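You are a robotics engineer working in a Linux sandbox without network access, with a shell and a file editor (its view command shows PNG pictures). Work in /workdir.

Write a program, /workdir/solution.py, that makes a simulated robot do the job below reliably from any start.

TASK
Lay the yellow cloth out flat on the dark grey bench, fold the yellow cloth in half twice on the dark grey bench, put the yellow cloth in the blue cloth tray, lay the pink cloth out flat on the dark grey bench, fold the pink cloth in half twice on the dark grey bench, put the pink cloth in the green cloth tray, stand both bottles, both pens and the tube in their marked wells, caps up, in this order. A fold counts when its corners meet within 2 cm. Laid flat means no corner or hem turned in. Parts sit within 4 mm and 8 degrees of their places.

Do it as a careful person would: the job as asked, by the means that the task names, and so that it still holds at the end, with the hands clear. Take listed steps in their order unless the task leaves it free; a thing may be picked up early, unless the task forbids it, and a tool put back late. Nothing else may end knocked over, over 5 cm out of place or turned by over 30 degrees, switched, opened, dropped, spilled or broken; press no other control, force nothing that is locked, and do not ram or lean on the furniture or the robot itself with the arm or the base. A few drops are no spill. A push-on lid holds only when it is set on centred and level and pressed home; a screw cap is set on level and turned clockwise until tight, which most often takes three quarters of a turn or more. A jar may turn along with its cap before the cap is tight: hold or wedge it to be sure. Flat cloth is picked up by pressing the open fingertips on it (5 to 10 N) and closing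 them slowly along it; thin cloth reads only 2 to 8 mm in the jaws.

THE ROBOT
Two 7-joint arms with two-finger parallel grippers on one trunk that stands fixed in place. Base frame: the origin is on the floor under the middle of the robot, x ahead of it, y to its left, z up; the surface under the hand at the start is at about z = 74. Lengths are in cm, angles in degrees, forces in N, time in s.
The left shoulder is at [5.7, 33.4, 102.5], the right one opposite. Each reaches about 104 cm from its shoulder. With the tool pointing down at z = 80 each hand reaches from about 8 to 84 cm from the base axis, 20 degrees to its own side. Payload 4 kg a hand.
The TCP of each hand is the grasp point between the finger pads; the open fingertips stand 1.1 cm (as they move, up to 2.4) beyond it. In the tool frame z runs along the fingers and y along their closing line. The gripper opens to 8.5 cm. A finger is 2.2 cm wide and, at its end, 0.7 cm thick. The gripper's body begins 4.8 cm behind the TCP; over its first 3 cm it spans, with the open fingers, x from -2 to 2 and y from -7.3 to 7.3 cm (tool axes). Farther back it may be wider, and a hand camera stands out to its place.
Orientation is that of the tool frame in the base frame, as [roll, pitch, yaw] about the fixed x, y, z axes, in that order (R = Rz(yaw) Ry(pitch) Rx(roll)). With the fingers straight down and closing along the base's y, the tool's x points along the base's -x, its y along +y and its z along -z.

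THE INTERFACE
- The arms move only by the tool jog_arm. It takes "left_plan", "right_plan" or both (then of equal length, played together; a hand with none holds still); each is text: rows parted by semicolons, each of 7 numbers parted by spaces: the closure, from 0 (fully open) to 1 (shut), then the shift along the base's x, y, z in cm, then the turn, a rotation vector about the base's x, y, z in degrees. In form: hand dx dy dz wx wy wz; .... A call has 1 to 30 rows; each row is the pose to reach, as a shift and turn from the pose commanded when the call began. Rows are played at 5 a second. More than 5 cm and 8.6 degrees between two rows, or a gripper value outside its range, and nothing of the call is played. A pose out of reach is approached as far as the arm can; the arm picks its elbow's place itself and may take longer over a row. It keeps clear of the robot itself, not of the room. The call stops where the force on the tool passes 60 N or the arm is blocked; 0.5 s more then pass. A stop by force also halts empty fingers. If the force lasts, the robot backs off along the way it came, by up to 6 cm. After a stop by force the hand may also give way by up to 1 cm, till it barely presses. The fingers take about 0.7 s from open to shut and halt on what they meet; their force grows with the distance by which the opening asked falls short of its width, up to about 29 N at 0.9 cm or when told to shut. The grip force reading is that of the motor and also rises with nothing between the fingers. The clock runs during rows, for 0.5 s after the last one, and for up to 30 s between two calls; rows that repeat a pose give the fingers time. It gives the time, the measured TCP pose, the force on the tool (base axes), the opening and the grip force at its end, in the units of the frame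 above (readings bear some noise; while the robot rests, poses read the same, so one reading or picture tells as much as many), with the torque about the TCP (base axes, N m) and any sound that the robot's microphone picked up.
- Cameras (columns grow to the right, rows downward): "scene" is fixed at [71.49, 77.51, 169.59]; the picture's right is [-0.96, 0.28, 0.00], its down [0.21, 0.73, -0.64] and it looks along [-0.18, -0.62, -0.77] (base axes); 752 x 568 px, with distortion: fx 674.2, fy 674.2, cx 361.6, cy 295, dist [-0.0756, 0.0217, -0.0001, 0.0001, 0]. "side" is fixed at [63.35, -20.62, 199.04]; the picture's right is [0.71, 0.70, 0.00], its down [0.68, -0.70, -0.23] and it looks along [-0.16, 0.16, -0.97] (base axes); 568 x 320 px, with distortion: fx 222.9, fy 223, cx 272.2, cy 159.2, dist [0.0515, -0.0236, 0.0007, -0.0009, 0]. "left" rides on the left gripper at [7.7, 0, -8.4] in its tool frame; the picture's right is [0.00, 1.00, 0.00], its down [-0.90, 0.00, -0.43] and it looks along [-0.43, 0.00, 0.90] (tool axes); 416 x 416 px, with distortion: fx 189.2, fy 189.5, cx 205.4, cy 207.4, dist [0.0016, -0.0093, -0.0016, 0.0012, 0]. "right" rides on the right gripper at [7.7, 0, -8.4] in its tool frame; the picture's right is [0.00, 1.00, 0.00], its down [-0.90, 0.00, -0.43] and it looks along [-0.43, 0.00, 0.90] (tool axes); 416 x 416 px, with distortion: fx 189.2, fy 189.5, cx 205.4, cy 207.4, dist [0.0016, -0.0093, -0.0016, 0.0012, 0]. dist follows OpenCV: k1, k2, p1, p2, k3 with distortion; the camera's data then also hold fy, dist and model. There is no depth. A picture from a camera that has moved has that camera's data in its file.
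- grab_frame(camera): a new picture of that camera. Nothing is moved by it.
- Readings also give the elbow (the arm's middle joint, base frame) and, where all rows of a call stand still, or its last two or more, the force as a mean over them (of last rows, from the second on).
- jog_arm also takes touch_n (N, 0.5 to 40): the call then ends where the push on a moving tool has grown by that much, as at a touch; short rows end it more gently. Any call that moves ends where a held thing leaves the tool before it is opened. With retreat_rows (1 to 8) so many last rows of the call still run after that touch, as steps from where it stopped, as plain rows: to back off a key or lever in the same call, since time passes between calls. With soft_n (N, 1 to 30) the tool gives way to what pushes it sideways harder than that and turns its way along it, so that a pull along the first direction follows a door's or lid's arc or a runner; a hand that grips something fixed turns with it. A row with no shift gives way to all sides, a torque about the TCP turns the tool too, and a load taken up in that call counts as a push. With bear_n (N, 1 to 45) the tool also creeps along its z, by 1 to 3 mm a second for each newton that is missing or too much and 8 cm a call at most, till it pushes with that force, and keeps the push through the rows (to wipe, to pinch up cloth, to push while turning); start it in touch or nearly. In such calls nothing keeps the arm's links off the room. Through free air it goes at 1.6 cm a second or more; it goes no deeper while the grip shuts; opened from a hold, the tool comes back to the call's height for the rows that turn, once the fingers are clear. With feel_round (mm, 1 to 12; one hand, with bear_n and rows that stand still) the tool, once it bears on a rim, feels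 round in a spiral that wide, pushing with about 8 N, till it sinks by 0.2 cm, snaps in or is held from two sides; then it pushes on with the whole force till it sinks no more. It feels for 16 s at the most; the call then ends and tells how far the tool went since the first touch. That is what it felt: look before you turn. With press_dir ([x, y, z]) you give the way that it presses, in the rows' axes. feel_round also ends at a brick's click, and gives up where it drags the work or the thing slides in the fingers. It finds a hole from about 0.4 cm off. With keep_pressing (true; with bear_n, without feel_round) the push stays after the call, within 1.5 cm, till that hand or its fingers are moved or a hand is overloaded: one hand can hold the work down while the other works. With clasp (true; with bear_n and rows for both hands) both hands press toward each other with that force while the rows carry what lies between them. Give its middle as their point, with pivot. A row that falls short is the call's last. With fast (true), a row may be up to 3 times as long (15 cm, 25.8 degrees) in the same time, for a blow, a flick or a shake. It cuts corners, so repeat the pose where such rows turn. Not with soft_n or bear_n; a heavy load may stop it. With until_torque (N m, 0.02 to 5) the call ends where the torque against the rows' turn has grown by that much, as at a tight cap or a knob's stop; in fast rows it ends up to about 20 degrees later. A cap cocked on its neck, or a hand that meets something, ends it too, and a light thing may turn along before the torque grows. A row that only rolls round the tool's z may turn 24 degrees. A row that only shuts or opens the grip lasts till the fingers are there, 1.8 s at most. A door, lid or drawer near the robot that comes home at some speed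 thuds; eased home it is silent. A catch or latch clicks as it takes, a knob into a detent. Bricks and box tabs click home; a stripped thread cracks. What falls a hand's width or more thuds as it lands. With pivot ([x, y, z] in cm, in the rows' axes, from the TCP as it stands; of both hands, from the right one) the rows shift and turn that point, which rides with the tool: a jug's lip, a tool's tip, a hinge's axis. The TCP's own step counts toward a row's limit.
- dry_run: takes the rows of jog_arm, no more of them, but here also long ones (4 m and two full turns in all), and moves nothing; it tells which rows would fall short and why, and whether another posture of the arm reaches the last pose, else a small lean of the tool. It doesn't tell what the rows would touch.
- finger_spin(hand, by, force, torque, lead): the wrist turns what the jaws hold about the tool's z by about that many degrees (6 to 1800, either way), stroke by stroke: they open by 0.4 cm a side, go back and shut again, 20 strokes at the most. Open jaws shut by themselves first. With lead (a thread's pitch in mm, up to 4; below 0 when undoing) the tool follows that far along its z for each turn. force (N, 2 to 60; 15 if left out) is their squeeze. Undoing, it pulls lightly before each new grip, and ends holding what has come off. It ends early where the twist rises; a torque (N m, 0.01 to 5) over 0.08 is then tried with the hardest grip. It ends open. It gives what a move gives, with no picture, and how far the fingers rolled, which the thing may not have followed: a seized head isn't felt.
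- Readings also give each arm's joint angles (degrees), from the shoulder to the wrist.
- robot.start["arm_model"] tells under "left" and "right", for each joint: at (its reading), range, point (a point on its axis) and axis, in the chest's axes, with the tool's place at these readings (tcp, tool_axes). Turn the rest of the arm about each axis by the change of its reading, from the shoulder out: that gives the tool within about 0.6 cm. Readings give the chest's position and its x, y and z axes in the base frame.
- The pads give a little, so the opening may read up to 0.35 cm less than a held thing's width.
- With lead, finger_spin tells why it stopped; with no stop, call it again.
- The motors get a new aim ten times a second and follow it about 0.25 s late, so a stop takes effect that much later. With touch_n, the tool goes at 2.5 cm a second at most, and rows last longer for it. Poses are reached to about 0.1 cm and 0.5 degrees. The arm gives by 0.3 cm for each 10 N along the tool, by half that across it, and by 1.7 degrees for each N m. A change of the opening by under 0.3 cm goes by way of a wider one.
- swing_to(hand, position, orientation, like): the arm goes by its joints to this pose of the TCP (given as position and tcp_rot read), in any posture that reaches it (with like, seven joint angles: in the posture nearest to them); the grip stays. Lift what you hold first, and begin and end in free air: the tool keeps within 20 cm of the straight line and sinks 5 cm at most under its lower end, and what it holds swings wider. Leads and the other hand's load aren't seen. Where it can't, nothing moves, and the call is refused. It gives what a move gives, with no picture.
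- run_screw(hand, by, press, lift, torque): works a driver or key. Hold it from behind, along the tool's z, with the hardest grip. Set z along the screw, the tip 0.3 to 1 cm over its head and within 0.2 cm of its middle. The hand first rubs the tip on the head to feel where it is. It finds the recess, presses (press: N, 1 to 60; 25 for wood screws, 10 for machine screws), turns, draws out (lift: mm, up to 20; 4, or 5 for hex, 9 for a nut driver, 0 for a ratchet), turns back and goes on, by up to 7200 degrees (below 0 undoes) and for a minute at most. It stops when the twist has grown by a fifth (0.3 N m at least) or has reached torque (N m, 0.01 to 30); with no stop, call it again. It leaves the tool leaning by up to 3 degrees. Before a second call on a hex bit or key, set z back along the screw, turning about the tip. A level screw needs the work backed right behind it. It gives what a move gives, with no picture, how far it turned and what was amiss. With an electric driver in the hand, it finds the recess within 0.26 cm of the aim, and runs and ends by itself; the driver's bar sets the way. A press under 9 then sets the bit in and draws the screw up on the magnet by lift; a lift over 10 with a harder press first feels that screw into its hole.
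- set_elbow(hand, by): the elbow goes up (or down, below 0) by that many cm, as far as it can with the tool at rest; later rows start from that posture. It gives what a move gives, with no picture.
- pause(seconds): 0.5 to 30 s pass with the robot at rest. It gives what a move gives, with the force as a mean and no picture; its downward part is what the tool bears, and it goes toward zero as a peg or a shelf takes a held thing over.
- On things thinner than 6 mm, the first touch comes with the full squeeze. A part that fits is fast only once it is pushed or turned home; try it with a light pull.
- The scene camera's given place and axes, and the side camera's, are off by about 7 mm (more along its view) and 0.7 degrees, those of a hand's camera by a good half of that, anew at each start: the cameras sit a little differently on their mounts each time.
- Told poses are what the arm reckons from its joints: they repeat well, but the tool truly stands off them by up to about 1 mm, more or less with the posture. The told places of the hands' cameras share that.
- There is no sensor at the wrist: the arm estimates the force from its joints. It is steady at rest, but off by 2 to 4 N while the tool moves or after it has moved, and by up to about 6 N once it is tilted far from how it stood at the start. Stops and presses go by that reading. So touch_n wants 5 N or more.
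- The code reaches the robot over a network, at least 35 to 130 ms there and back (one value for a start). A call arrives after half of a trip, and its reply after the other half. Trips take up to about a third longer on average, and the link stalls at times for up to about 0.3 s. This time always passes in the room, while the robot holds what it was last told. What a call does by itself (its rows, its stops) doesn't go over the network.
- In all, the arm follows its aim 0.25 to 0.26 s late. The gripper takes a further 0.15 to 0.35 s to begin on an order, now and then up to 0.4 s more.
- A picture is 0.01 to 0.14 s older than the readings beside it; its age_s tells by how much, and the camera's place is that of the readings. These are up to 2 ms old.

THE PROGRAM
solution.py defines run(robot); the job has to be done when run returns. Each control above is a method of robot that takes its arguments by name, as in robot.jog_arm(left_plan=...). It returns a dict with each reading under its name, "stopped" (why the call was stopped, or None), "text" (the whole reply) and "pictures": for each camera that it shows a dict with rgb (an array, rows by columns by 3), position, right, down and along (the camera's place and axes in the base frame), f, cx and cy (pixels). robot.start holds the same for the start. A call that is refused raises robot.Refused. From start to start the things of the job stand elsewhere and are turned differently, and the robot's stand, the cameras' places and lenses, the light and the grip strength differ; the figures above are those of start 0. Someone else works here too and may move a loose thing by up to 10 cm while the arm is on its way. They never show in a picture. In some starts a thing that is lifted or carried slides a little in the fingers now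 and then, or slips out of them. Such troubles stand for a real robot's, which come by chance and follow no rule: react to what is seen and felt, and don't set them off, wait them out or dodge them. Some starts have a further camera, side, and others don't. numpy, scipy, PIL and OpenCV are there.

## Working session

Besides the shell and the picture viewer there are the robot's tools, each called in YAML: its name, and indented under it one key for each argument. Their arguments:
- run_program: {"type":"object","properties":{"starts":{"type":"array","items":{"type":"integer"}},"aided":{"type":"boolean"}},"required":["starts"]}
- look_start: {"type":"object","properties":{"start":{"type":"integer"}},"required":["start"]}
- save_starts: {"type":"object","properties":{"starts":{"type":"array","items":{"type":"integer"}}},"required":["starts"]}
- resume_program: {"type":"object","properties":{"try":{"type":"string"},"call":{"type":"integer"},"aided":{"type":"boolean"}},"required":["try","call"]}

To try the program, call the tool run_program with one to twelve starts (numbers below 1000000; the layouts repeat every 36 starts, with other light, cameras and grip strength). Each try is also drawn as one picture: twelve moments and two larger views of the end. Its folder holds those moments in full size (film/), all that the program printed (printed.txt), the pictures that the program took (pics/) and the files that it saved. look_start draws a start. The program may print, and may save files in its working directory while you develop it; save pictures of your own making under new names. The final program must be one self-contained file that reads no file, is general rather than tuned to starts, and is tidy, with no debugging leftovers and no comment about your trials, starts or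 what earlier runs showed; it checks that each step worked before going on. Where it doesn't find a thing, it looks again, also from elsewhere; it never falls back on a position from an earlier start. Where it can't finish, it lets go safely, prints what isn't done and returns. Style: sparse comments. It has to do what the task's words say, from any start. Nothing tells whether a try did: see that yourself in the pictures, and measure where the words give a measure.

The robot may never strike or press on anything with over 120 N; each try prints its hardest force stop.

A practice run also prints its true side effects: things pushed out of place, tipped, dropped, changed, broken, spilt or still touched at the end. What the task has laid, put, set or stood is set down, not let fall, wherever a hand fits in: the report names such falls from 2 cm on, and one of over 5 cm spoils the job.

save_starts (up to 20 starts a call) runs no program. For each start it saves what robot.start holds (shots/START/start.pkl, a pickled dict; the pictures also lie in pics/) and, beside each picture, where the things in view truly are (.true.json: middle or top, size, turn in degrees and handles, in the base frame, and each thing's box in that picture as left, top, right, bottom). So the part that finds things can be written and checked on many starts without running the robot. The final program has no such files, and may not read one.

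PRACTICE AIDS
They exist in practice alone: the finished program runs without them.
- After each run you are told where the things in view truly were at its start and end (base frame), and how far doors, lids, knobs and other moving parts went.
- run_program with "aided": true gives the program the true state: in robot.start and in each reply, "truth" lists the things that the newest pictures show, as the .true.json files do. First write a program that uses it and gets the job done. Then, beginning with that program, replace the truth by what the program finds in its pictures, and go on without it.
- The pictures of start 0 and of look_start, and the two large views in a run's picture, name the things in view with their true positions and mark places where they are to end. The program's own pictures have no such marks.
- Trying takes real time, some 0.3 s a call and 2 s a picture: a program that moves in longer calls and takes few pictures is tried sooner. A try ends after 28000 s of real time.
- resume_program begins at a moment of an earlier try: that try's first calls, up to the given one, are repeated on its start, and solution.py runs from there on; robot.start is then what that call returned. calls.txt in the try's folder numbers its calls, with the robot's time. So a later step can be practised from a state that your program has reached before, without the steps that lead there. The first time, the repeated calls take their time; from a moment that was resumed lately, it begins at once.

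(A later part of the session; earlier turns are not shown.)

run_program:
  starts: [108,109,110,111,112,113,114,115,116,117,118,119]
  aided: true

```text
start 108: the program ran to its end; ended at 1287 s after 530 calls; force stops 0; side effects: pink cloth is still touched; picture: runs/060_start108/film.png
truly, at the start (base frame, cm): yellow cloth middle [65.5, 12.8, 75.8], its own corners [[56.6, 15.6, 74.1], [57.1, 6.7, 74.1], [74.3, 15.6, 74.1], [64.3, 20.7, 74.1]], 31% lying open; dark grey bench top [58.8, 2.0, 74.0], turned -90.0 degrees; blue cloth tray top [59.3, -29.5, 74.4], turned -90.0 degrees; pink cloth middle [60.6, -3.7, 75.7], its own corners [[51.7, -8.4, 74.1], [58.9, -5.7, 74.1], [71.0, -10.6, 74.1], [59.5, -7.8, 75.7]], 31% lying open; green cloth tray top [36.8, -29.5, 74.4], turned -90.0 degrees; kit block middle [64.0, 34.1, 75.5], turned 155.0 degrees; alcohol bottle middle [45.9, 27.9, 78.7], turned -87.0 degrees; cleaner bottle middle [41.4, 14.5, 78.7], turned 42.0 degrees; swab tube middle [48.3, 39.4, 78.1], turned -170.0 degrees; flux pen middle [38.0, 25.9, 74.8], turned 15.0 degrees; oil pen middle [28.2, 31.4, 74.8], turned -4.0 degrees; blue cloth tray middle [59.3, -29.5, 75.2], turned -90.0 degrees; green cloth tray middle [36.8, -29.5, 75.2], turned -90.0 degrees
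truly, at the end (base frame, cm): yellow cloth middle [58.8, -29.0, 74.9], its own corners [[52.4, -22.4, 74.9], [51.9, -23.3, 74.5], [53.0, -22.0, 74.6], [53.1, -22.1, 74.8]], 27% lying open; dark grey bench top [58.8, 2.0, 74.0], turned -90.0 degrees; blue cloth tray top [59.3, -29.5, 74.4], turned -90.0 degrees; pink cloth middle [38.4, -0.4, 74.7], its own corners [[43.6, 7.1, 74.5], [45.2, 5.4, 74.5], [44.9, 4.6, 74.2], [44.3, 5.9, 75.2]], 25% lying open; green cloth tray top [36.8, -29.5, 74.4], turned -90.0 degrees; kit block middle [64.0, 34.1, 75.5], turned 155.0 degrees; alcohol bottle middle [45.9, 27.9, 78.7], turned -87.0 degrees; cleaner bottle middle [51.3, 21.1, 78.7], turned 42.0 degrees; swab tube middle [48.3, 39.4, 78.1], turned -170.0 degrees; flux pen middle [37.7, 25.8, 74.8], turned 15.0 degrees; oil pen middle [28.2, 31.4, 74.8], turned -4.0 degrees; green cloth tray middle [36.8, -29.5, 75.2], turned -90.0 degrees; blue cloth tray middle [59.3, -29.5, 75.2], turned -90.0 degrees
TIME UP ['the pink cloth']

start 109: the program ran to its end; ended at 943 s after 426 calls; force stops 0; side effects: none; picture: runs/060_start109/film.png
truly, at the start (base frame, cm): yellow cloth middle [59.3, 11.5, 75.8], its own corners [[49.8, 13.5, 74.1], [53.0, 6.2, 74.1], [65.7, 11.9, 74.1], [58.2, 19.6, 74.1]], 31% lying open; dark grey bench top [58.8, 2.0, 74.0], turned -90.0 degrees; blue cloth tray top [59.3, -29.5, 74.4], turned -90.0 degrees; pink cloth middle [59.9, -9.4, 75.6], its own corners [[51.3, -13.9, 74.1], [58.2, -11.3, 74.1], [70.6, -13.4, 74.1], [59.1, -13.7, 74.9]], 30% lying open; green cloth tray top [36.8, -29.5, 74.4], turned -90.0 degrees; kit block middle [58.5, 33.6, 75.5], turned -76.0 degrees; alcohol bottle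 middle [47.9, 48.0, 78.7], turned 178.0 degrees; cleaner bottle middle [31.6, 20.6, 78.7], turned 7.0 degrees; swab tube middle [40.6, 38.6, 78.1], turned -144.0 degrees; flux pen middle [46.7, 26.4, 74.8], turned -9.0 degrees; oil pen middle [31.5, 34.1, 74.8], turned 36.0 degrees; green cloth tray middle [36.8, -29.5, 75.2], turned -90.0 degrees; blue cloth tray middle [59.3, -29.5, 75.2], turned -90.0 degrees
truly, at the end (base frame, cm): yellow cloth middle [59.0, -29.0, 74.9], its own corners [[52.8, -22.0, 74.6], [53.1, -22.1, 74.8], [52.6, -22.5, 75.1], [52.0, -23.2, 74.5]], 26% lying open; dark grey bench top [58.8, 2.0, 74.0], turned -90.0 degrees; blue cloth tray top [59.3, -29.5, 74.4], turned -90.0 degrees; pink cloth middle [37.3, -29.1, 74.8], its own corners [[43.8, -22.7, 75.0], [43.6, -22.5, 75.0], [44.0, -22.6, 74.5], [44.2, -23.5, 74.5]], 27% lying open; green cloth tray top [36.8, -29.5, 74.4], turned -90.0 degrees; kit block middle [58.5, 33.6, 75.5], turned -76.0 degrees; alcohol bottle middle [59.7, 39.6, 79.2], turned 178.0 degrees; cleaner bottle middle [61.2, 33.9, 79.2], turned 7.0 degrees; swab tube middle [62.6, 28.7, 78.6], turned -144.0 degrees; flux pen middle [55.4, 35.7, 80.7], turned -38.0 degrees; oil pen middle [57.0, 30.1, 80.7], turned 38.0 degrees; green cloth tray middle [36.8, -29.5, 75.2], turned -90.0 degrees; blue cloth tray middle [59.3, -29.5, 75.2], turned -90.0 degrees; black plug middle [50.4, 61.3, 74.6], turned -90.0 degrees; black test lead middle [37.1, 64.5, 74.3]; black plug middle [50.4, 67.7, 74.6], turned -90.0 degrees

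start 110: the program ran to its end; ended at 1269 s after 528 calls; force stops 0; side effects: yellow cloth is still touched; picture: runs/060_start110/film.png
truly, at the start (base frame, cm): yellow cloth middle [70.2, 3.2, 75.9], its own corners [[61.8, 5.7, 74.1], [63.1, -2.3, 74.1], [79.7, 3.2, 74.1], [70.7, 10.0, 74.1]], 31% lying open; dark grey bench top [63.8, -8.0, 74.0], turned -90.0 degrees; blue cloth tray top [64.3, -39.5, 74.4], turned -90.0 degrees; pink cloth middle [64.9, -18.8, 75.6], its own corners [[56.0, -24.4, 74.1], [63.0, -20.6, 74.1], [76.4, -24.4, 74.1], [68.7, -17.5, 77.2]], 33% lying open; green cloth tray top [41.8, -39.5, 74.4], turned -90.0 degrees; kit block middle [56.2, 26.3, 75.5], turned -105.0 degrees; alcohol bottle middle [49.0, 8.4, 78.7], turned -139.0 degrees; cleaner bottle middle [35.7, 34.6, 78.7], turned -167.0 degrees; swab tube middle [40.6, 9.5, 78.1], turned -112.0 degrees; flux pen middle [40.7, 19.0, 74.8], turned 5.0 degrees; oil pen middle [35.9, 24.7, 74.8], turned 0.0 degrees; green cloth tray middle [41.8, -39.5, 75.2], turned -90.0 degrees; blue cloth tray middle [64.3, -39.5, 75.2], turned -90.0 degrees
truly, at the end (base frame, cm): yellow cloth middle [58.1, -11.3, 74.9], its own corners [[51.5, -11.1, 74.1], [67.6, -21.1, 74.1], [50.5, -6.4, 76.0], [61.5, 1.0, 74.1]], 37% lying open; dark grey bench top [63.8, -8.0, 74.0], turned -90.0 degrees; blue cloth tray top [64.3, -39.5, 74.4], turned -90.0 degrees; pink cloth middle [84.3, -20.0, 76.0], its own corners [[77.7, -19.5, 74.1], [82.2, -25.1, 74.1], [85.6, -29.1, 74.1], [90.1, -12.6, 74.2]], 26% lying open; green cloth tray top [41.8, -39.5, 74.4], turned -90.0 degrees; kit block middle [56.2, 26.3, 75.5], turned -105.0 degrees; alcohol bottle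 middle [49.3, 11.2, 78.7], turned -139.0 degrees; cleaner bottle middle [35.7, 34.6, 78.7], turned -167.0 degrees; swab tube middle [34.2, 11.4, 78.1], turned -111.0 degrees; flux pen middle [40.7, 19.0, 74.8], turned 5.0 degrees; oil pen middle [35.9, 24.7, 74.8], turned 0.0 degrees; green cloth tray middle [41.8, -39.5, 75.2], turned -90.0 degrees; blue cloth tray middle [64.3, -39.5, 75.2], turned -90.0 degrees
TIME UP ['the yellow cloth']

start 111: the program ran to its end; ended at 1245 s after 492 calls; force stops 0; side effects: pink cloth is still touched; picture: runs/060_start111/film.png
truly, at the start (base frame, cm): yellow cloth middle [72.4, 5.1, 75.9], its own corners [[64.2, 9.8, 74.1], [66.2, 0.5, 74.4], [80.1, 4.9, 74.2], [72.9, 12.6, 74.6]], 30% lying open; dark grey bench top [68.8, -3.0, 74.0], turned -90.0 degrees; blue cloth tray top [69.3, -34.5, 74.4], turned -90.0 degrees; pink cloth middle [74.0, -11.5, 75.8], its own corners [[65.5, -16.7, 74.1], [72.8, -13.8, 74.1], [86.0, -13.6, 74.1], [73.5, -16.3, 76.3]], 30% lying open; green cloth tray top [46.8, -34.5, 74.4], turned -90.0 degrees; kit block middle [75.6, 25.5, 75.5], turned -33.0 degrees; alcohol bottle middle [45.9, 13.7, 78.7], turned 42.0 degrees; cleaner bottle middle [53.4, 30.3, 78.7], turned 96.0 degrees; swab tube middle [38.3, 20.8, 78.1], turned 47.0 degrees; flux pen middle [59.4, 35.8, 74.8], turned 12.0 degrees; oil pen middle [53.2, 19.7, 74.8], turned 8.0 degrees; green cloth tray middle [46.8, -34.5, 75.2], turned -90.0 degrees; black plug middle [60.4, 56.3, 74.6], turned -90.0 degrees; black test lead middle [47.1, 59.5, 74.3]
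truly, at the end (base frame, cm): yellow cloth middle [69.6, -33.8, 74.8], its own corners [[75.7, -27.0, 74.6], [75.8, -26.9, 74.8], [76.2, -27.2, 75.1], [75.7, -27.6, 74.5]], 27% lying open; dark grey bench top [68.8, -3.0, 74.0], turned -90.0 degrees; blue cloth tray top [69.3, -34.5, 74.4], turned -90.0 degrees; pink cloth middle [47.2, -7.0, 74.5], its own corners [[51.1, -20.2, 74.1], [38.0, -20.3, 74.1], [45.9, 5.6, 74.1], [51.2, 6.5, 74.0]], 58% lying open; green cloth tray top [46.8, -34.5, 74.4], turned -90.0 degrees; kit block middle [75.6, 25.5, 75.5], turned -33.0 degrees; alcohol bottle middle [46.4, 16.1, 78.7], turned 42.0 degrees; cleaner bottle middle [53.4, 30.3, 78.7], turned 96.0 degrees; swab tube middle [38.3, 20.8, 78.1], turned 47.0 degrees; flux pen middle [59.4, 35.8, 74.8], turned 12.0 degrees; oil pen middle [46.1, 29.8, 74.8], turned 8.0 degrees; green cloth tray middle [46.8, -34.5, 75.2], turned -90.0 degrees; blue cloth tray middle [69.3, -34.5, 75.2], turned -90.0 degrees
TIME UP ['the pink cloth']

start 112: the program ran to its end; ended at 995 s after 536 calls; force stops 0; side effects: none; picture: runs/060_start112/film.png
truly, at the start (base frame, cm): yellow cloth middle [62.1, 10.7, 75.9], its own corners [[54.1, 14.6, 74.1], [54.3, 6.1, 74.1], [70.7, 10.0, 74.1], [62.2, 18.2, 74.3]], 29% lying open; dark grey bench top [63.8, 2.0, 74.0], turned -90.0 degrees; blue cloth tray top [64.3, -29.5, 74.4], turned -90.0 degrees; pink cloth middle [69.4, -9.5, 75.8], its own corners [[59.9, -13.2, 74.1], [67.1, -10.2, 74.1], [81.9, -12.3, 74.1], [66.7, -13.5, 77.4]], 28% lying open; green cloth tray top [41.8, -29.5, 74.4], turned -90.0 degrees; kit block middle [65.4, 35.5, 75.5], turned -100.0 degrees; alcohol bottle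 middle [52.4, 34.1, 78.7], turned -89.0 degrees; cleaner bottle middle [28.8, 45.3, 78.7], turned -130.0 degrees; swab tube middle [34.8, 43.3, 78.1], turned 22.0 degrees; flux pen middle [45.3, 37.5, 74.8], turned 23.0 degrees; oil pen middle [36.6, 33.7, 74.8], turned -3.0 degrees; blue cloth tray middle [64.3, -29.5, 75.2], turned -90.0 degrees; green cloth tray middle [41.8, -29.5, 75.2], turned -90.0 degrees
truly, at the end (base frame, cm): yellow cloth middle [55.7, 18.4, 74.4], its own corners [[63.8, 21.8, 74.1], [63.9, 22.3, 74.1], [63.8, 22.8, 74.3], [63.5, 21.6, 75.4]], 27% lying open; dark grey bench top [63.8, 2.0, 74.0], turned -90.0 degrees; blue cloth tray top [64.3, -29.5, 74.4], turned -90.0 degrees; pink cloth middle [86.5, -11.0, 76.0], its own corners [[87.6, -4.7, 74.1], [87.2, -11.4, 74.1], [85.2, -3.6, 74.1], [82.3, -8.9, 78.5]], 21% lying open; green cloth tray top [41.8, -29.5, 74.4], turned -90.0 degrees; kit block middle [65.4, 35.5, 75.5], turned -100.0 degrees; alcohol bottle middle [52.4, 34.1, 78.7], turned -89.0 degrees; cleaner bottle middle [28.8, 45.3, 78.7], turned -130.0 degrees; swab tube middle [34.8, 43.3, 78.1], turned 22.0 degrees; flux pen middle [45.3, 37.5, 74.8], turned 23.0 degrees; oil pen middle [36.6, 33.7, 74.8], turned -3.0 degrees; green cloth tray middle [41.8, -29.5, 75.2], turned -90.0 degrees; blue cloth tray middle [64.3, -29.5, 75.2], turned -90.0 degrees; black test lead middle [42.1, 64.5, 74.3]; black plug middle [55.3, 61.3, 74.6], turned -90.0 degrees
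Stopped: the yellow cloth would not lie flat and fold neatly into its tray. Not done: the yellow cloth, the pink cloth, the alcohol bottle, the cleaner bottle, the flux pen, the oil pen, the swab tube.

start 113: the program ran to its end; ended at 1099 s after 537 calls; force stops 0; side effects: none; picture: runs/060_start113/film.png
truly, at the start (base frame, cm): yellow cloth middle [56.5, 6.1, 75.9], its own corners [[48.1, 11.0, 74.1], [52.8, 3.3, 74.1], [64.8, 7.2, 74.1], [57.0, 13.1, 74.4]], 30% lying open; dark grey bench top [58.8, -3.0, 74.0], turned -90.0 degrees; blue cloth tray top [59.3, -34.5, 74.4], turned -90.0 degrees; pink cloth middle [59.5, -12.9, 75.6], its own corners [[49.6, -17.2, 74.1], [56.6, -14.5, 74.1], [69.3, -20.6, 74.1], [59.6, -17.4, 75.1]], 31% lying open; green cloth tray top [36.8, -34.5, 74.4], turned -90.0 degrees; kit block middle [61.2, 26.8, 75.5], turned -175.0 degrees; alcohol bottle middle [49.9, 44.8, 78.7], turned -121.0 degrees; cleaner bottle middle [41.3, 38.4, 78.7], turned 79.0 degrees; swab tube middle [43.0, 31.4, 78.1], turned 76.0 degrees; flux pen middle [37.6, 26.9, 74.8], turned 3.0 degrees; oil pen middle [33.1, 31.9, 74.8], turned -7.0 degrees; green cloth tray middle [36.8, -34.5, 75.2], turned -90.0 degrees; black plug middle [50.3, 56.3, 74.6], turned -90.0 degrees; blue cloth tray middle [59.3, -34.5, 75.2], turned -90.0 degrees
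truly, at the end (base frame, cm): yellow cloth middle [51.5, 1.7, 74.4], its own corners [[46.1, 8.9, 74.8], [45.2, 7.2, 75.3], [45.0, 8.2, 74.1], [45.7, 9.0, 74.1]], 27% lying open; dark grey bench top [58.8, -3.0, 74.0], turned -90.0 degrees; blue cloth tray top [59.3, -34.5, 74.4], turned -90.0 degrees; pink cloth middle [81.3, -11.0, 75.9], its own corners [[82.1, -15.8, 74.1], [81.4, -20.1, 74.1], [80.5, -10.1, 74.1], [85.8, -5.5, 75.4]], 26% lying open; green cloth tray top [36.8, -34.5, 74.4], turned -90.0 degrees; kit block middle [61.2, 26.8, 75.5], turned -175.0 degrees; alcohol bottle middle [49.9, 44.8, 78.7], turned -121.0 degrees; cleaner bottle middle [41.3, 38.4, 78.7], turned 79.0 degrees; swab tube middle [43.0, 31.4, 78.1], turned 76.0 degrees; flux pen middle [37.6, 26.9, 74.8], turned 3.0 degrees; oil pen middle [33.1, 31.9, 74.8], turned -7.0 degrees; green cloth tray middle [36.8, -34.5, 75.2], turned -90.0 degrees; blue cloth tray middle [59.3, -34.5, 75.2], turned -90.0 degrees; black plug middle [50.3, 56.3, 74.6], turned -90.0 degrees; black test lead middle [37.1, 59.5, 74.3]; black plug middle [50.3, 62.7, 74.6], turned -90.0 degrees
Stopped: the yellow cloth would not lie flat and fold neatly into its tray. Not done: the yellow cloth, the pink cloth, the alcohol bottle, the cleaner bottle, the flux pen, the oil pen, the swab tube.

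start 114: the program ran to its end; ended at 1252 s after 493 calls; force stops 0; side effects: pink cloth is still touched; picture: runs/060_start114/film.png
truly, at the start (base frame, cm): yellow cloth middle [66.9, 9.9, 75.8], its own corners [[58.5, 12.6, 74.1], [59.7, 2.8, 74.1], [75.3, 12.4, 74.1], [66.4, 17.6, 74.4]], 33% lying open; dark grey bench top [63.8, 2.0, 74.0], turned -90.0 degrees; blue cloth tray top [64.3, -29.5, 74.4], turned -90.0 degrees; pink cloth middle [71.6, -7.5, 75.6], its own corners [[63.5, -12.0, 74.1], [70.4, -9.9, 74.1], [82.0, -14.6, 74.1], [66.3, -9.4, 77.2]], 30% lying open; green cloth tray top [41.8, -29.5, 74.4], turned -90.0 degrees; kit block middle [68.0, 33.6, 75.5], turned 8.0 degrees; alcohol bottle middle [45.4, 14.0, 78.7], turned 15.0 degrees; cleaner bottle middle [52.8, 43.0, 78.7], turned -9.0 degrees; swab tube middle [43.6, 23.6, 78.1], turned 7.0 degrees; flux pen middle [49.7, 30.3, 74.8], turned 18.0 degrees; oil pen middle [37.5, 39.3, 74.8], turned 27.0 degrees; green cloth tray middle [41.8, -29.5, 75.2], turned -90.0 degrees; blue cloth tray middle [64.3, -29.5, 75.2], turned -90.0 degrees; black plug middle [55.3, 61.3, 74.6], turned -90.0 degrees; black test lead middle [42.1, 64.5, 74.3]; black plug middle [55.3, 67.7, 74.6], turned -90.0 degrees
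truly, at the end (base frame, cm): yellow cloth middle [64.5, -28.8, 74.8], its own corners [[70.9, -23.0, 74.5], [71.0, -22.6, 75.4], [70.6, -22.2, 75.2], [70.8, -22.3, 74.7]], 27% lying open; dark grey bench top [63.8, 2.0, 74.0], turned -90.0 degrees; blue cloth tray top [64.3, -29.5, 74.4], turned -90.0 degrees; pink cloth middle [42.7, -4.8, 75.0], its own corners [[45.7, 5.0, 74.1], [43.1, -2.9, 74.1], [53.5, -9.4, 74.1], [47.6, 0.1, 75.9]], 31% lying open; green cloth tray top [41.8, -29.5, 74.4], turned -90.0 degrees; kit block middle [68.0, 33.6, 75.5], turned 8.0 degrees; alcohol bottle middle [35.8, 21.3, 78.7], turned 15.0 degrees; cleaner bottle middle [52.8, 43.0, 78.7], turned -9.0 degrees; swab tube middle [43.6, 23.6, 78.1], turned 7.0 degrees; flux pen middle [49.7, 30.3, 74.8], turned 18.0 degrees; oil pen middle [37.5, 39.3, 74.8], turned 27.0 degrees; green cloth tray middle [41.8, -29.5, 75.2], turned -90.0 degrees; blue cloth tray middle [64.3, -29.5, 75.2], turned -90.0 degrees
TIME UP ['the pink cloth']

start 115: the program ran to its end; ended at 1334 s after 573 calls; force stops 0; side effects: none; picture: runs/060_start115/film.png
truly, at the start (base frame, cm): yellow cloth middle [55.3, 9.7, 76.0], its own corners [[48.7, 14.7, 74.4], [53.5, 5.9, 74.1], [64.6, 13.9, 74.1], [52.1, 16.9, 76.2]], 27% lying open; dark grey bench top [58.8, -3.0, 74.0], turned -90.0 degrees; blue cloth tray top [59.3, -34.5, 74.4], turned -90.0 degrees; pink cloth middle [61.3, -13.6, 75.6], its own corners [[52.6, -17.3, 74.1], [59.6, -15.8, 74.1], [70.9, -19.1, 74.1], [60.3, -15.1, 74.3]], 31% lying open; green cloth tray top [36.8, -34.5, 74.4], turned -90.0 degrees; kit block middle [72.2, 30.4, 75.5], turned -15.0 degrees; alcohol bottle middle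 [43.0, 37.4, 78.7], turned 168.0 degrees; cleaner bottle middle [50.5, 16.1, 78.7], turned 69.0 degrees; swab tube middle [44.4, 19.9, 78.1], turned 42.0 degrees; flux pen middle [36.7, 33.9, 74.8], turned 11.0 degrees; oil pen middle [29.5, 17.4, 74.8], turned 32.0 degrees; blue cloth tray middle [59.3, -34.5, 75.2], turned -90.0 degrees; green cloth tray middle [36.8, -34.5, 75.2], turned -90.0 degrees
truly, at the end (base frame, cm): yellow cloth middle [59.7, -34.0, 74.8], its own corners [[53.6, -27.2, 74.6], [53.8, -27.0, 74.6], [53.8, -27.1, 74.8], [53.0, -28.0, 74.5]], 26% lying open; dark grey bench top [58.8, -3.0, 74.0], turned -90.0 degrees; blue cloth tray top [59.3, -34.5, 74.4], turned -90.0 degrees; pink cloth middle [37.1, -33.8, 74.8], its own corners [[43.3, -27.4, 75.0], [43.3, -27.3, 74.7], [43.7, -27.5, 74.7], [43.7, -27.9, 74.5]], 28% lying open; green cloth tray top [36.8, -34.6, 74.4], turned -90.0 degrees; kit block middle [72.2, 30.4, 75.5], turned -15.0 degrees; alcohol bottle middle [67.7, 34.2, 79.2], turned 167.0 degrees; cleaner bottle middle [73.1, 32.9, 79.2], turned 69.0 degrees; swab tube middle [78.3, 31.6, 78.6], turned 57.0 degrees; flux pen middle [69.7, 29.1, 80.8], turned 22.0 degrees; oil pen middle [74.4, 27.2, 80.7], turned -21.0 degrees; green cloth tray middle [36.8, -34.6, 75.2], turned -90.0 degrees; blue cloth tray middle [59.3, -34.5, 75.2], turned -90.0 degrees; black plug middle [50.3, 56.3, 74.6], turned -90.0 degrees; black test lead middle [37.1, 59.5, 74.3]; black plug middle [50.3, 62.7, 74.6], turned -90.0 degrees

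start 116: the program ran to its end; ended at 1022 s after 470 calls; force stops 0; side effects: none; picture: runs/060_start116/film.png
truly, at the start (base frame, cm): yellow cloth middle [72.7, 1.2, 76.0], its own corners [[64.4, 4.4, 74.1], [70.1, -2.5, 74.1], [79.4, 3.2, 74.1], [72.3, 8.1, 75.3]], 30% lying open; dark grey bench top [63.8, -8.0, 74.0], turned -90.0 degrees; blue cloth tray top [64.3, -39.5, 74.4], turned -90.0 degrees; pink cloth middle [64.7, -21.2, 75.3], its own corners [[54.9, -24.2, 74.1], [67.2, -29.3, 74.6], [78.5, -24.4, 74.1], [66.4, -25.8, 74.1]], 34% lying open; green cloth tray top [41.8, -39.5, 74.4], turned -90.0 degrees; kit block middle [69.3, 22.4, 75.5], turned 69.0 degrees; alcohol bottle middle [31.5, 23.5, 78.7], turned -11.0 degrees; cleaner bottle middle [44.8, 1.8, 78.7], turned -17.0 degrees; swab tube middle [38.6, 36.0, 78.1], turned 178.0 degrees; flux pen middle [46.2, 28.0, 74.8], turned 31.0 degrees; oil pen middle [47.0, 13.2, 74.8], turned -16.0 degrees; green cloth tray middle [41.8, -39.5, 75.2], turned -90.0 degrees; blue cloth tray middle [64.3, -39.5, 75.2], turned -90.0 degrees; black plug middle [55.4, 51.3, 74.6], turned -90.0 degrees
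truly, at the end (base frame, cm): yellow cloth middle [63.2, -33.5, 74.8], its own corners [[68.8, -26.7, 75.0], [69.4, -27.1, 74.5], [69.3, -26.5, 74.7], [68.9, -26.4, 74.8]], 27% lying open; dark grey bench top [63.8, -8.0, 74.0], turned -90.0 degrees; blue cloth tray top [63.5, -34.1, 74.4], turned -89.0 degrees; pink cloth middle [41.6, -39.2, 74.9], its own corners [[47.6, -32.4, 75.0], [47.6, -32.5, 74.7], [47.3, -31.8, 74.5], [48.1, -33.5, 74.5]], 26% lying open; green cloth tray top [41.8, -39.5, 74.4], turned -90.0 degrees; kit block middle [69.4, 22.4, 75.5], turned 69.0 degrees; alcohol bottle middle [65.1, 18.2, 79.2], turned -11.0 degrees; cleaner bottle middle [67.0, 23.4, 79.2], turned -18.0 degrees; swab tube middle [69.0, 28.6, 78.6], turned 177.0 degrees; flux pen middle [70.6, 19.0, 80.7], turned -51.0 degrees; oil pen middle [72.9, 24.4, 80.7], turned -102.0 degrees; green cloth tray middle [41.8, -39.5, 75.2], turned -90.0 degrees; black test lead middle [42.1, 54.5, 74.3]; black plug middle [55.4, 51.3, 74.6], turned -90.0 degrees; blue cloth tray middle [63.5, -34.1, 75.2], turned -89.0 degrees; black plug middle [55.4, 57.7, 74.6], turned -90.0 degrees

start 117: the program ran to its end; ended at 1309 s after 584 calls; force stops 0; side effects: pink cloth is still touched; picture: runs/060_start117/film.png
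truly, at the start (base frame, cm): yellow cloth middle [69.2, 7.9, 75.9], its own corners [[60.2, 10.2, 74.1], [60.4, 3.1, 74.1], [75.5, 7.5, 74.1], [69.4, 15.3, 75.0]], 30% lying open; dark grey bench top [63.8, -3.0, 74.0], turned -90.0 degrees; blue cloth tray top [64.3, -34.5, 74.4], turned -90.0 degrees; pink cloth middle [63.1, -13.4, 75.7], its own corners [[55.3, -18.7, 74.1], [62.1, -15.5, 74.1], [73.7, -15.3, 74.1], [62.1, -16.5, 76.3]], 28% lying open; green cloth tray top [41.8, -34.5, 74.4], turned -90.0 degrees; kit block middle [66.4, 34.6, 75.5], turned 72.0 degrees; alcohol bottle middle [30.6, 30.6, 78.7], turned -1.0 degrees; cleaner bottle middle [52.9, 31.7, 78.7], turned -92.0 degrees; swab tube middle [37.5, 2.4, 78.1], turned -60.0 degrees; flux pen middle [54.2, 17.3, 74.8], turned 17.0 degrees; oil pen middle [37.1, 22.3, 74.8], turned -3.0 degrees; green cloth tray middle [41.8, -34.5, 75.2], turned -90.0 degrees; blue cloth tray middle [64.3, -34.5, 75.2], turned -90.0 degrees; black plug middle [55.4, 56.3, 74.6], turned -90.0 degrees
truly, at the end (base frame, cm): yellow cloth middle [64.4, -33.8, 74.8], its own corners [[71.2, -27.8, 75.0], [71.0, -27.9, 74.5], [71.3, -27.5, 74.7], [71.3, -27.4, 74.8]], 26% lying open; dark grey bench top [63.8, -3.0, 74.0], turned -90.0 degrees; blue cloth tray top [64.3, -34.5, 74.4], turned -90.0 degrees; pink cloth middle [71.3, -6.5, 92.0], its own corners [[69.9, -17.0, 97.5], [69.0, 1.8, 101.6], [73.9, -4.3, 79.3], [69.3, -17.5, 81.4]], 12% lying open; green cloth tray top [41.8, -34.5, 74.4], turned -90.0 degrees; kit block middle [66.4, 34.6, 75.5], turned 72.0 degrees; alcohol bottle middle [30.6, 30.6, 78.7], turned -1.0 degrees; cleaner bottle middle [52.9, 31.7, 78.7], turned -92.0 degrees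; swab tube middle [44.6, 16.4, 78.1], turned -60.0 degrees; flux pen middle [46.3, 28.6, 74.8], turned 17.0 degrees; oil pen middle [37.1, 22.3, 74.8], turned -3.0 degrees; blue cloth tray middle [64.3, -34.5, 75.2], turned -90.0 degrees; tissue box middle [93.3, -27.0, 76.7], turned -91.0 degrees; finger cot box middle [93.8, -42.0, 77.5], turned -90.0 degrees; green cloth tray middle [41.8, -34.5, 75.2], turned -90.0 degrees
TIME UP ['the pink cloth']

start 118: the program ran to its end; ended at 760 s after 361 calls; force stops 0; side effects: none; picture: runs/060_start118/film.png
truly, at the start (base frame, cm): yellow cloth middle [53.5, 5.2, 75.5], its own corners [[44.1, 6.6, 74.1], [47.3, -1.2, 74.1], [59.1, 6.2, 74.1], [53.7, 14.2, 74.3]], 34% lying open; dark grey bench top [53.8, -3.0, 74.0], turned -90.0 degrees; blue cloth tray top [54.3, -34.5, 74.4], turned -90.0 degrees; pink cloth middle [52.4, -12.8, 75.9], its own corners [[42.5, -16.1, 74.1], [51.1, -13.9, 74.1], [61.8, -18.3, 74.1], [51.2, -17.3, 75.3]], 29% lying open; green cloth tray top [31.8, -34.5, 74.4], turned -90.0 degrees; kit block middle [48.6, 28.4, 75.5], turned 165.0 degrees; alcohol bottle middle [25.8, 41.9, 78.7], turned 117.0 degrees; cleaner bottle middle [28.9, 0.9, 78.7], turned -157.0 degrees; swab tube middle [30.9, 12.3, 78.1], turned -18.0 degrees; flux pen middle [34.6, 28.6, 74.8], turned 16.0 degrees; oil pen middle [25.7, 21.9, 74.8], turned -14.0 degrees; blue cloth tray middle [54.3, -34.5, 75.2], turned -90.0 degrees; green cloth tray middle [31.8, -34.5, 75.2], turned -90.0 degrees; tissue box middle [83.3, -27.0, 76.7], turned -91.0 degrees; black plug middle [45.4, 56.3, 74.6], turned -90.0 degrees
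truly, at the end (base frame, cm): yellow cloth middle [54.5, -33.9, 74.8], its own corners [[49.1, -26.9, 74.9], [48.6, -27.4, 74.5], [49.1, -26.4, 74.6], [49.2, -26.7, 74.8]], 27% lying open; dark grey bench top [53.8, -3.0, 74.0], turned -90.0 degrees; blue cloth tray top [54.3, -34.8, 74.4], turned -90.0 degrees; pink cloth middle [32.0, -34.2, 74.8], its own corners [[38.5, -27.6, 74.6], [38.8, -28.6, 74.5], [38.8, -28.0, 75.0], [38.8, -27.5, 74.8]], 28% lying open; green cloth tray top [31.8, -34.5, 74.4], turned -90.0 degrees; kit block middle [48.6, 28.4, 75.5], turned 165.0 degrees; alcohol bottle middle [53.1, 24.3, 79.2], turned 118.0 degrees; cleaner bottle middle [47.9, 25.7, 79.2], turned -164.0 degrees; swab tube middle [42.5, 27.2, 78.6], turned -23.0 degrees; flux pen middle [51.8, 29.9, 80.7], turned -66.0 degrees; oil pen middle [46.3, 31.6, 80.7], turned -66.0 degrees; green cloth tray middle [31.8, -34.5, 75.2], turned -90.0 degrees; blue cloth tray middle [54.3, -34.8, 75.2], turned -90.0 degrees; black plug middle [45.4, 56.3, 74.6], turned -90.0 degrees; black test lead middle [32.1, 59.5, 74.3]; right test fixture middle [59.6, 64.5, 80.6], turned -90.0 degrees

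start 119: the program ran to its end; ended at 981 s after 432 calls; force stops 0; side effects: none; picture: runs/060_start119/film.png
truly, at the start (base frame, cm): yellow cloth middle [49.9, -2.5, 75.6], its own corners [[41.0, -1.1, 74.1], [40.2, -8.1, 74.1], [59.0, -1.0, 74.1], [50.1, 5.5, 74.3]], 33% lying open; dark grey bench top [53.8, -13.0, 74.0], turned -90.0 degrees; blue cloth tray top [54.3, -44.5, 74.4], turned -90.0 degrees; pink cloth middle [59.2, -23.6, 75.6], its own corners [[50.3, -27.5, 74.1], [57.6, -25.3, 74.1], [68.2, -31.3, 74.1], [58.5, -27.3, 74.6]], 30% lying open; green cloth tray top [31.8, -44.5, 74.4], turned -90.0 degrees; kit block middle [64.9, 12.8, 75.5], turned 171.0 degrees; alcohol bottle middle [45.9, 26.8, 78.7], turned -109.0 degrees; cleaner bottle middle [27.2, 7.2, 78.7], turned 147.0 degrees; swab tube middle [51.0, 14.4, 78.1], turned -132.0 degrees; flux pen middle [39.1, 9.7, 74.8], turned 26.0 degrees; oil pen middle [26.5, 19.0, 74.8], turned 2.0 degrees; blue cloth tray middle [54.3, -44.5, 75.2], turned -90.0 degrees; green cloth tray middle [31.8, -44.5, 75.2], turned -90.0 degrees
truly, at the end (base frame, cm): yellow cloth middle [54.1, -44.1, 74.8], its own corners [[48.0, -37.4, 75.0], [48.1, -37.4, 74.8], [47.2, -37.7, 74.7], [47.3, -38.2, 74.5]], 26% lying open; dark grey bench top [53.8, -13.0, 74.0], turned -90.0 degrees; blue cloth tray top [54.3, -44.5, 74.4], turned -90.0 degrees; pink cloth middle [31.6, -43.9, 74.8], its own corners [[25.1, -37.9, 74.9], [25.3, -37.4, 74.8], [24.9, -37.6, 74.7], [25.0, -37.7, 74.5]], 27% lying open; green cloth tray top [31.8, -44.4, 74.4], turned -90.0 degrees; kit block middle [64.9, 12.8, 75.5], turned 171.0 degrees; alcohol bottle middle [70.0, 9.3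, 79.2], turned -109.0 degrees; cleaner bottle middle [64.4, 10.3, 79.2], turned 146.0 degrees; swab tube middle [59.2, 11.2, 78.6], turned -117.0 degrees; flux pen middle [67.9, 14.9, 80.7], turned -52.0 degrees; oil pen middle [62.3, 15.8, 80.7], turned -68.0 degrees; green cloth tray middle [31.8, -44.4, 75.2], turned -90.0 degrees; black plug middle [45.4, 46.3, 74.6], turned -90.0 degrees; black test lead middle [32.1, 49.5, 74.3]; blue cloth tray middle [54.3, -44.5, 75.2], turned -90.0 degrees; right test fixture middle [59.6, 54.5, 80.6], turned -90.0 degrees
```

```bash
cd /workdir; python3 dev/f6.py 060; python3 dev/f4.py 060 | cut -c1-200
```

```text
060_start108 #95   try 1 q 2.2 far 1 ACC | ears 1:0.2/0.4 3:0.5/0.0 | f1 gaps 1.0 0.6 1T- z0.7 3b+ z0.1
060_start108 #220  try 1 q 3.4 far 1     | ears 1:0.5/0.9 3:0.0/0.0 | f1 gaps 0.4 1.0 1T- z1.3 3b+ z0.1
060_start108 #322  try 1 q 1.6 far 2     | ears 1:0.8/1.2 3:0.3/0.3 | f1 gaps 0.2 0.3 1b- z0.1 3T+ z0.6
060_start109 #104  try 1 q 2.2 far 3 ACC | ears 1:0.7/0.7 3:0.4/0.0 | f1 gaps 0.9 1.1 1b+ z0.1 3T- z0.2
060_start109 #300  try 1 q 3.7 far 3 ACC | ears 1:0.2/0.0 3:0.2/0.2 | f1 gaps 0.2 0.4 1b+ z0.1 3T- z1.2
060_start110 #124  try 1 q 5.1 far 3     | ears 1:0.1/0.4 3:0.3/0.1 | f1 gaps 0.5 0.8 1b+ z0.1 3T- z0.4
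060_start110 #288  try 1 q 3.5 far 2     | ears 1:0.2/0.2 3:0.7/0.0 | f1 gaps 0.1 0.6 1T+ z0.4 3b- z0.3
060_start111 #154  try 1 q 2.8 far 3     | ears 1:0.2/0.2 3:0.5/0.6 | f1 gaps 0.4 0.6 1T+ z0.5 3b- z0.1
060_start111 #328  try 1 q 1.5 far 3 ACC | ears 1:0.1/0.0 3:0.5/0.9 | f1 gaps 0.6 1.3 1b+ z0.1 3T- z1.3
060_start112 #210  try 1 q 1.3 far 2 ACC | ears 1:0.3/0.0 3:0.4/0.7 | f1 gaps 0.5 0.7 1b- z0.1 3T+ z1.0
060_start113 #243  try 1 q 1.9 far 1 ACC | ears 1:0.1/0.3 3:0.5/0.0 | f1 gaps 0.4 0.5 1T+ z0.8 3b- z0.4
060_start114 #182  try 1 q 1.2 far 0 ACC | ears 1:0.3/0.4 3:0.2/0.3 | f1 gaps 0.6 0.1 1T+ z0.6 3b- z0.1
060_start114 #363  try 1 q 1.5 far 2 ACC | ears 1:0.2/0.0 3:0.2/0.6 | f1 gaps 0.4 1.0 1b- z0.6 3T+ z0.9
060_start115 #160  try 1 q 6.2 far 0     | ears 1:0.3/0.7 3:0.5/1.1 | f1 gaps 0.8 5.9 1T- z0.1 3T+ z1.5
060_start115 #304  try 1 q 4.1 far 3 ACC | ears 1:0.3/0.7 3:0.4/0.1 | f1 gaps 0.2 0.2 1b+ z0.1 3T- z0.4
060_start115 #441  try 1 q 1.6 far 3 ACC | ears 1:0.3/0.2 3:0.4/0.0 | f1 gaps 0.4 0.3 1b+ z0.1 3T- z0.3
060_start116 #203  try 1 q 2.4 far 1 ACC | ears 1:0.1/0.2 3:0.3/0.0 | f1 gaps 0.6 0.6 1T- z0.4 3b+ z0.1
060_start116 #351  try 1 q 2.2 far 3 ACC | ears 1:0.4/0.9 3:0.4/0.0 | f1 gaps 0.2 0.7 1b+ z0.1 3T- z0.3
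060_start117 #194  try 1 q 2.1 far 1     | ears 1:0.3/0.2 3:0.2/0.0 | f1 gaps 1.3 0.8 1T+ z0.4 3b- z0.1
060_start117 #398  try 1 q 0.9 far 1     | ears 1:0.3/0.0 3:0.3/0.0 | f1 gaps 0.3 0.5 1T- z0.2 3b+ z0.1
060_start118 #109  try 1 q 6.1 far 1 ACC | ears 1:0.2/0.4 3:0.5/0.0 | f1 gaps 0.9 0.7 1T- z0.8 3b+ z0.1
060_start118 #224  try 1 q 2.0 far 1 ACC | ears 1:0.3/0.0 3:0.2/0.0 | f1 gaps 0.4 1.0 1T- z0.3 3b+ z0.1
060_start119 #169  try 1 q 2.1 far 3 ACC | ears 1:0.4/0.0 3:0.3/0.0 | f1 gaps 0.3 1.3 1b+ z0.1 3T- z0.3
060_start119 #291  try 1 q 1.4 far 1 ACC | ears 1:0.4/0.4 3:0.3/0.1 | f1 gaps 0.3 0.3 1b+ z0.1 3T- z0.4
060_start108 #95   ok   hem= L len [28.1 28.2] w 0.52/0.52 0.49/0.52 z 77.4/77.1 F [-1, -1] [0, 0] lean [16, 16] yaw [179, -181] 13.7, 27.7, 13.3, 28.1
060_start108 #220  ok   hem= R len [27.6 28.4] w 0.40/0.43 0.40/0.43 z 77.3/77.2 F [-1, 0] [0, 2] lean [8, 24] yaw [-180, 180] 13.4, 27.8, 13.8, 27.8
060_start108 #322  ok   hem= R len [27.6 28.3] w 0.49/0.49 0.43/0.49 z 77.3/77.1 F [-1, 1] [2, 3] lean [16, 16] yaw [-181, 179] 13.8, 27.7, 13.8, 27.3
060_start108 #513  ok   hem= R len [27.6 28. ] w 0.56/0.36 0.56/0.36 z 77.0/77.3 F [0, 0] [1, 0] lean [16, 16] yaw [-181, 179] 13.4, 27.9, 13.8, 27.5
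060_start109 #104  ok   hem= L len [28.  27.3] w 0.56/0.44 0.52/0.44 z 77.3/77.1 F [0, 0] [1, 0] lean [16, 16] yaw [180, -180] 13.7, 27.2, 13.4, 28.2
060_start109 #300  ok   hem= R len [27.6 27.8] w 0.64/0.60 0.64/0.60 0.48/0.60 z 77.3/77.3 F [1, -1] [2, 1] lean [16, 16] yaw [-180, 180] 13.2, 27.6, 13.5, 27.6
060_start110 #124  ok   hem= R len [27.4 27.9] w 0.87/0.40 0.87/0.40 z 77.2/77.2 F [-1, -1] [-1, -1] lean [16, 16] yaw [-180, 180] 13.4, 27.2, 13.4, 27.2
060_start110 #288  ok   hem= R len [27.4 28. ] w 0.47/0.37 0.47/0.37 z 77.2/77.1 F [-1, 1] [-1, 1] lean [16, 16] yaw [-182, 178] 26.6, 13.4, 27.5, 13.4
060_start111 #154  ok   hem= R len [28.  27.7] w 0.44/0.36 0.41/0.36 z 77.1/76.9 F [-1, -3] [-1, -1] lean [16, 16] yaw [-179, 181] 13.4, 26.9, 13.4, 27.3
060_start111 #328  ok   hem= R len [28.2 27.9] w 0.41/0.36 0.41/0.36 z 77.4/77.2 F [-2, -3] [-1, -3] lean [16, 16] yaw [-179, 181] 13.6, 27.3, 13.4, 26.9
060_start112 #210  ok   hem= R len [27.4 27.2] w 0.43/0.51 0.43/0.51 z 77.1/77.3 F [0, 1] [3, 0] lean [16, 16] yaw [-180, 180] 13.5, 27.4, 13.1, 27.4
060_start113 #243  ok   hem= L len [28.1 27.6] w 0.44/0.52 0.44/0.52 z 77.4/77.2 F [2, 0] [1, 1] lean [16, 16] yaw [181, -179] 13.4, 27.4, 13.4, 27.9
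060_start114 #182  ok   hem= R len [28.  27.2] w 0.53/0.40 0.48/0.40 z 77.2/77.4 F [-1, -1] [-1, -1] lean [16, 16] yaw [-180, 180] 27.4, 13.7, 27.4, 13.4
060_start114 #363  ok   hem= R len [28.  27.6] w 0.64/0.44 0.64/0.44 z 77.1/77.5 F [-1, 0] [-1, 0] lean [16, 16] yaw [-180, 180] 27.4, 13.6, 27.4, 13.6
060_start115 #160  ok   hem= L len [27.6 27.8] w 0.35/0.35 0.35/0.31 z 77.3/77.0 F [3, -2] [2, 2] lean [16, 16] yaw [180, -180] 13.1, 27.2, 13.5, 27.2
060_start115 #304  ok   hem= L len [27.8 27.2] w 1.25/0.43 1.25/0.43 z 77.5/77.2 F [0, -1] [2, -2] lean [16, 16] yaw [180, -180] 27.4, 13.2, 27.4, 13.2
060_start115 #441  ok   hem= R len [27.8 27.4] w 0.62/0.39 0.51/0.39 z 77.1/77.2 F [-3, 1] [4, 2] lean [16, 16] yaw [-180, 180] 13.6, 27.4, 13.6, 27.4
060_start116 #203  ok   hem= R len [27.4 27.4] w 0.49/0.56 0.49/0.56 z 77.3/77.2 F [1, 1] [0, 0] lean [16, 16] yaw [-180, 180] 13.5, 27.8, 13.1, 27.0
060_start116 #351  ok   hem= R len [27.4 27.2] w 0.56/0.36 0.56/0.36 z 77.2/77.1 F [1, -1] [4, -1] lean [16, 16] yaw [-179, 181] 27.1, 13.1, 27.5, 13.4
060_start117 #194  ok   hem= R len [28.  28.6] w 0.40/0.36 0.40/0.36 z 77.2/77.2 F [-1, 1] [0, 1] lean [16, 16] yaw [-178, 182] 13.6, 28.0, 13.6, 27.1
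060_start117 #398  ok   hem= R len [27.6 28.2] w 0.53/0.59 0.53/0.59 z 77.1/77.3 F [0, 1] [1, 2] lean [16, 16] yaw [-179, 181] 13.7, 27.5, 13.4, 27.1
060_start118 #109  ok   hem= L len [28.2 27.8] w 0.44/0.39 0.44/0.37 z 77.4/77.1 F [2, 1] [3, 3] lean [16, 16] yaw [180, -180] 27.6, 13.4, 27.6, 13.4
060_start118 #224  ok   hem= R len [28.  27.8] w 0.60/0.39 0.44/0.39 z 77.3/77.3 F [0, 0] [2, 0] lean [16, 16] yaw [-178, 182] 27.3, 13.3, 27.7, 13.7
060_start119 #169  ok   hem= L len [27.5 28.2] w 0.52/0.43 0.52/0.43 z 77.2/77.2 F [-1, -1] [-1, -1] lean [16, 16] yaw [181, -179] 12.8, 27.1, 13.6, 27.5
060_start119 #291  ok   hem= L len [27.6 28.2] w 0.64/0.56 0.64/0.56 0.60/0.56 z 77.2/77.1 F [-1, -1] [0, -2] lean [16, 16] yaw [178, -182] 13.7, 27.6, 13.4, 27.6
```

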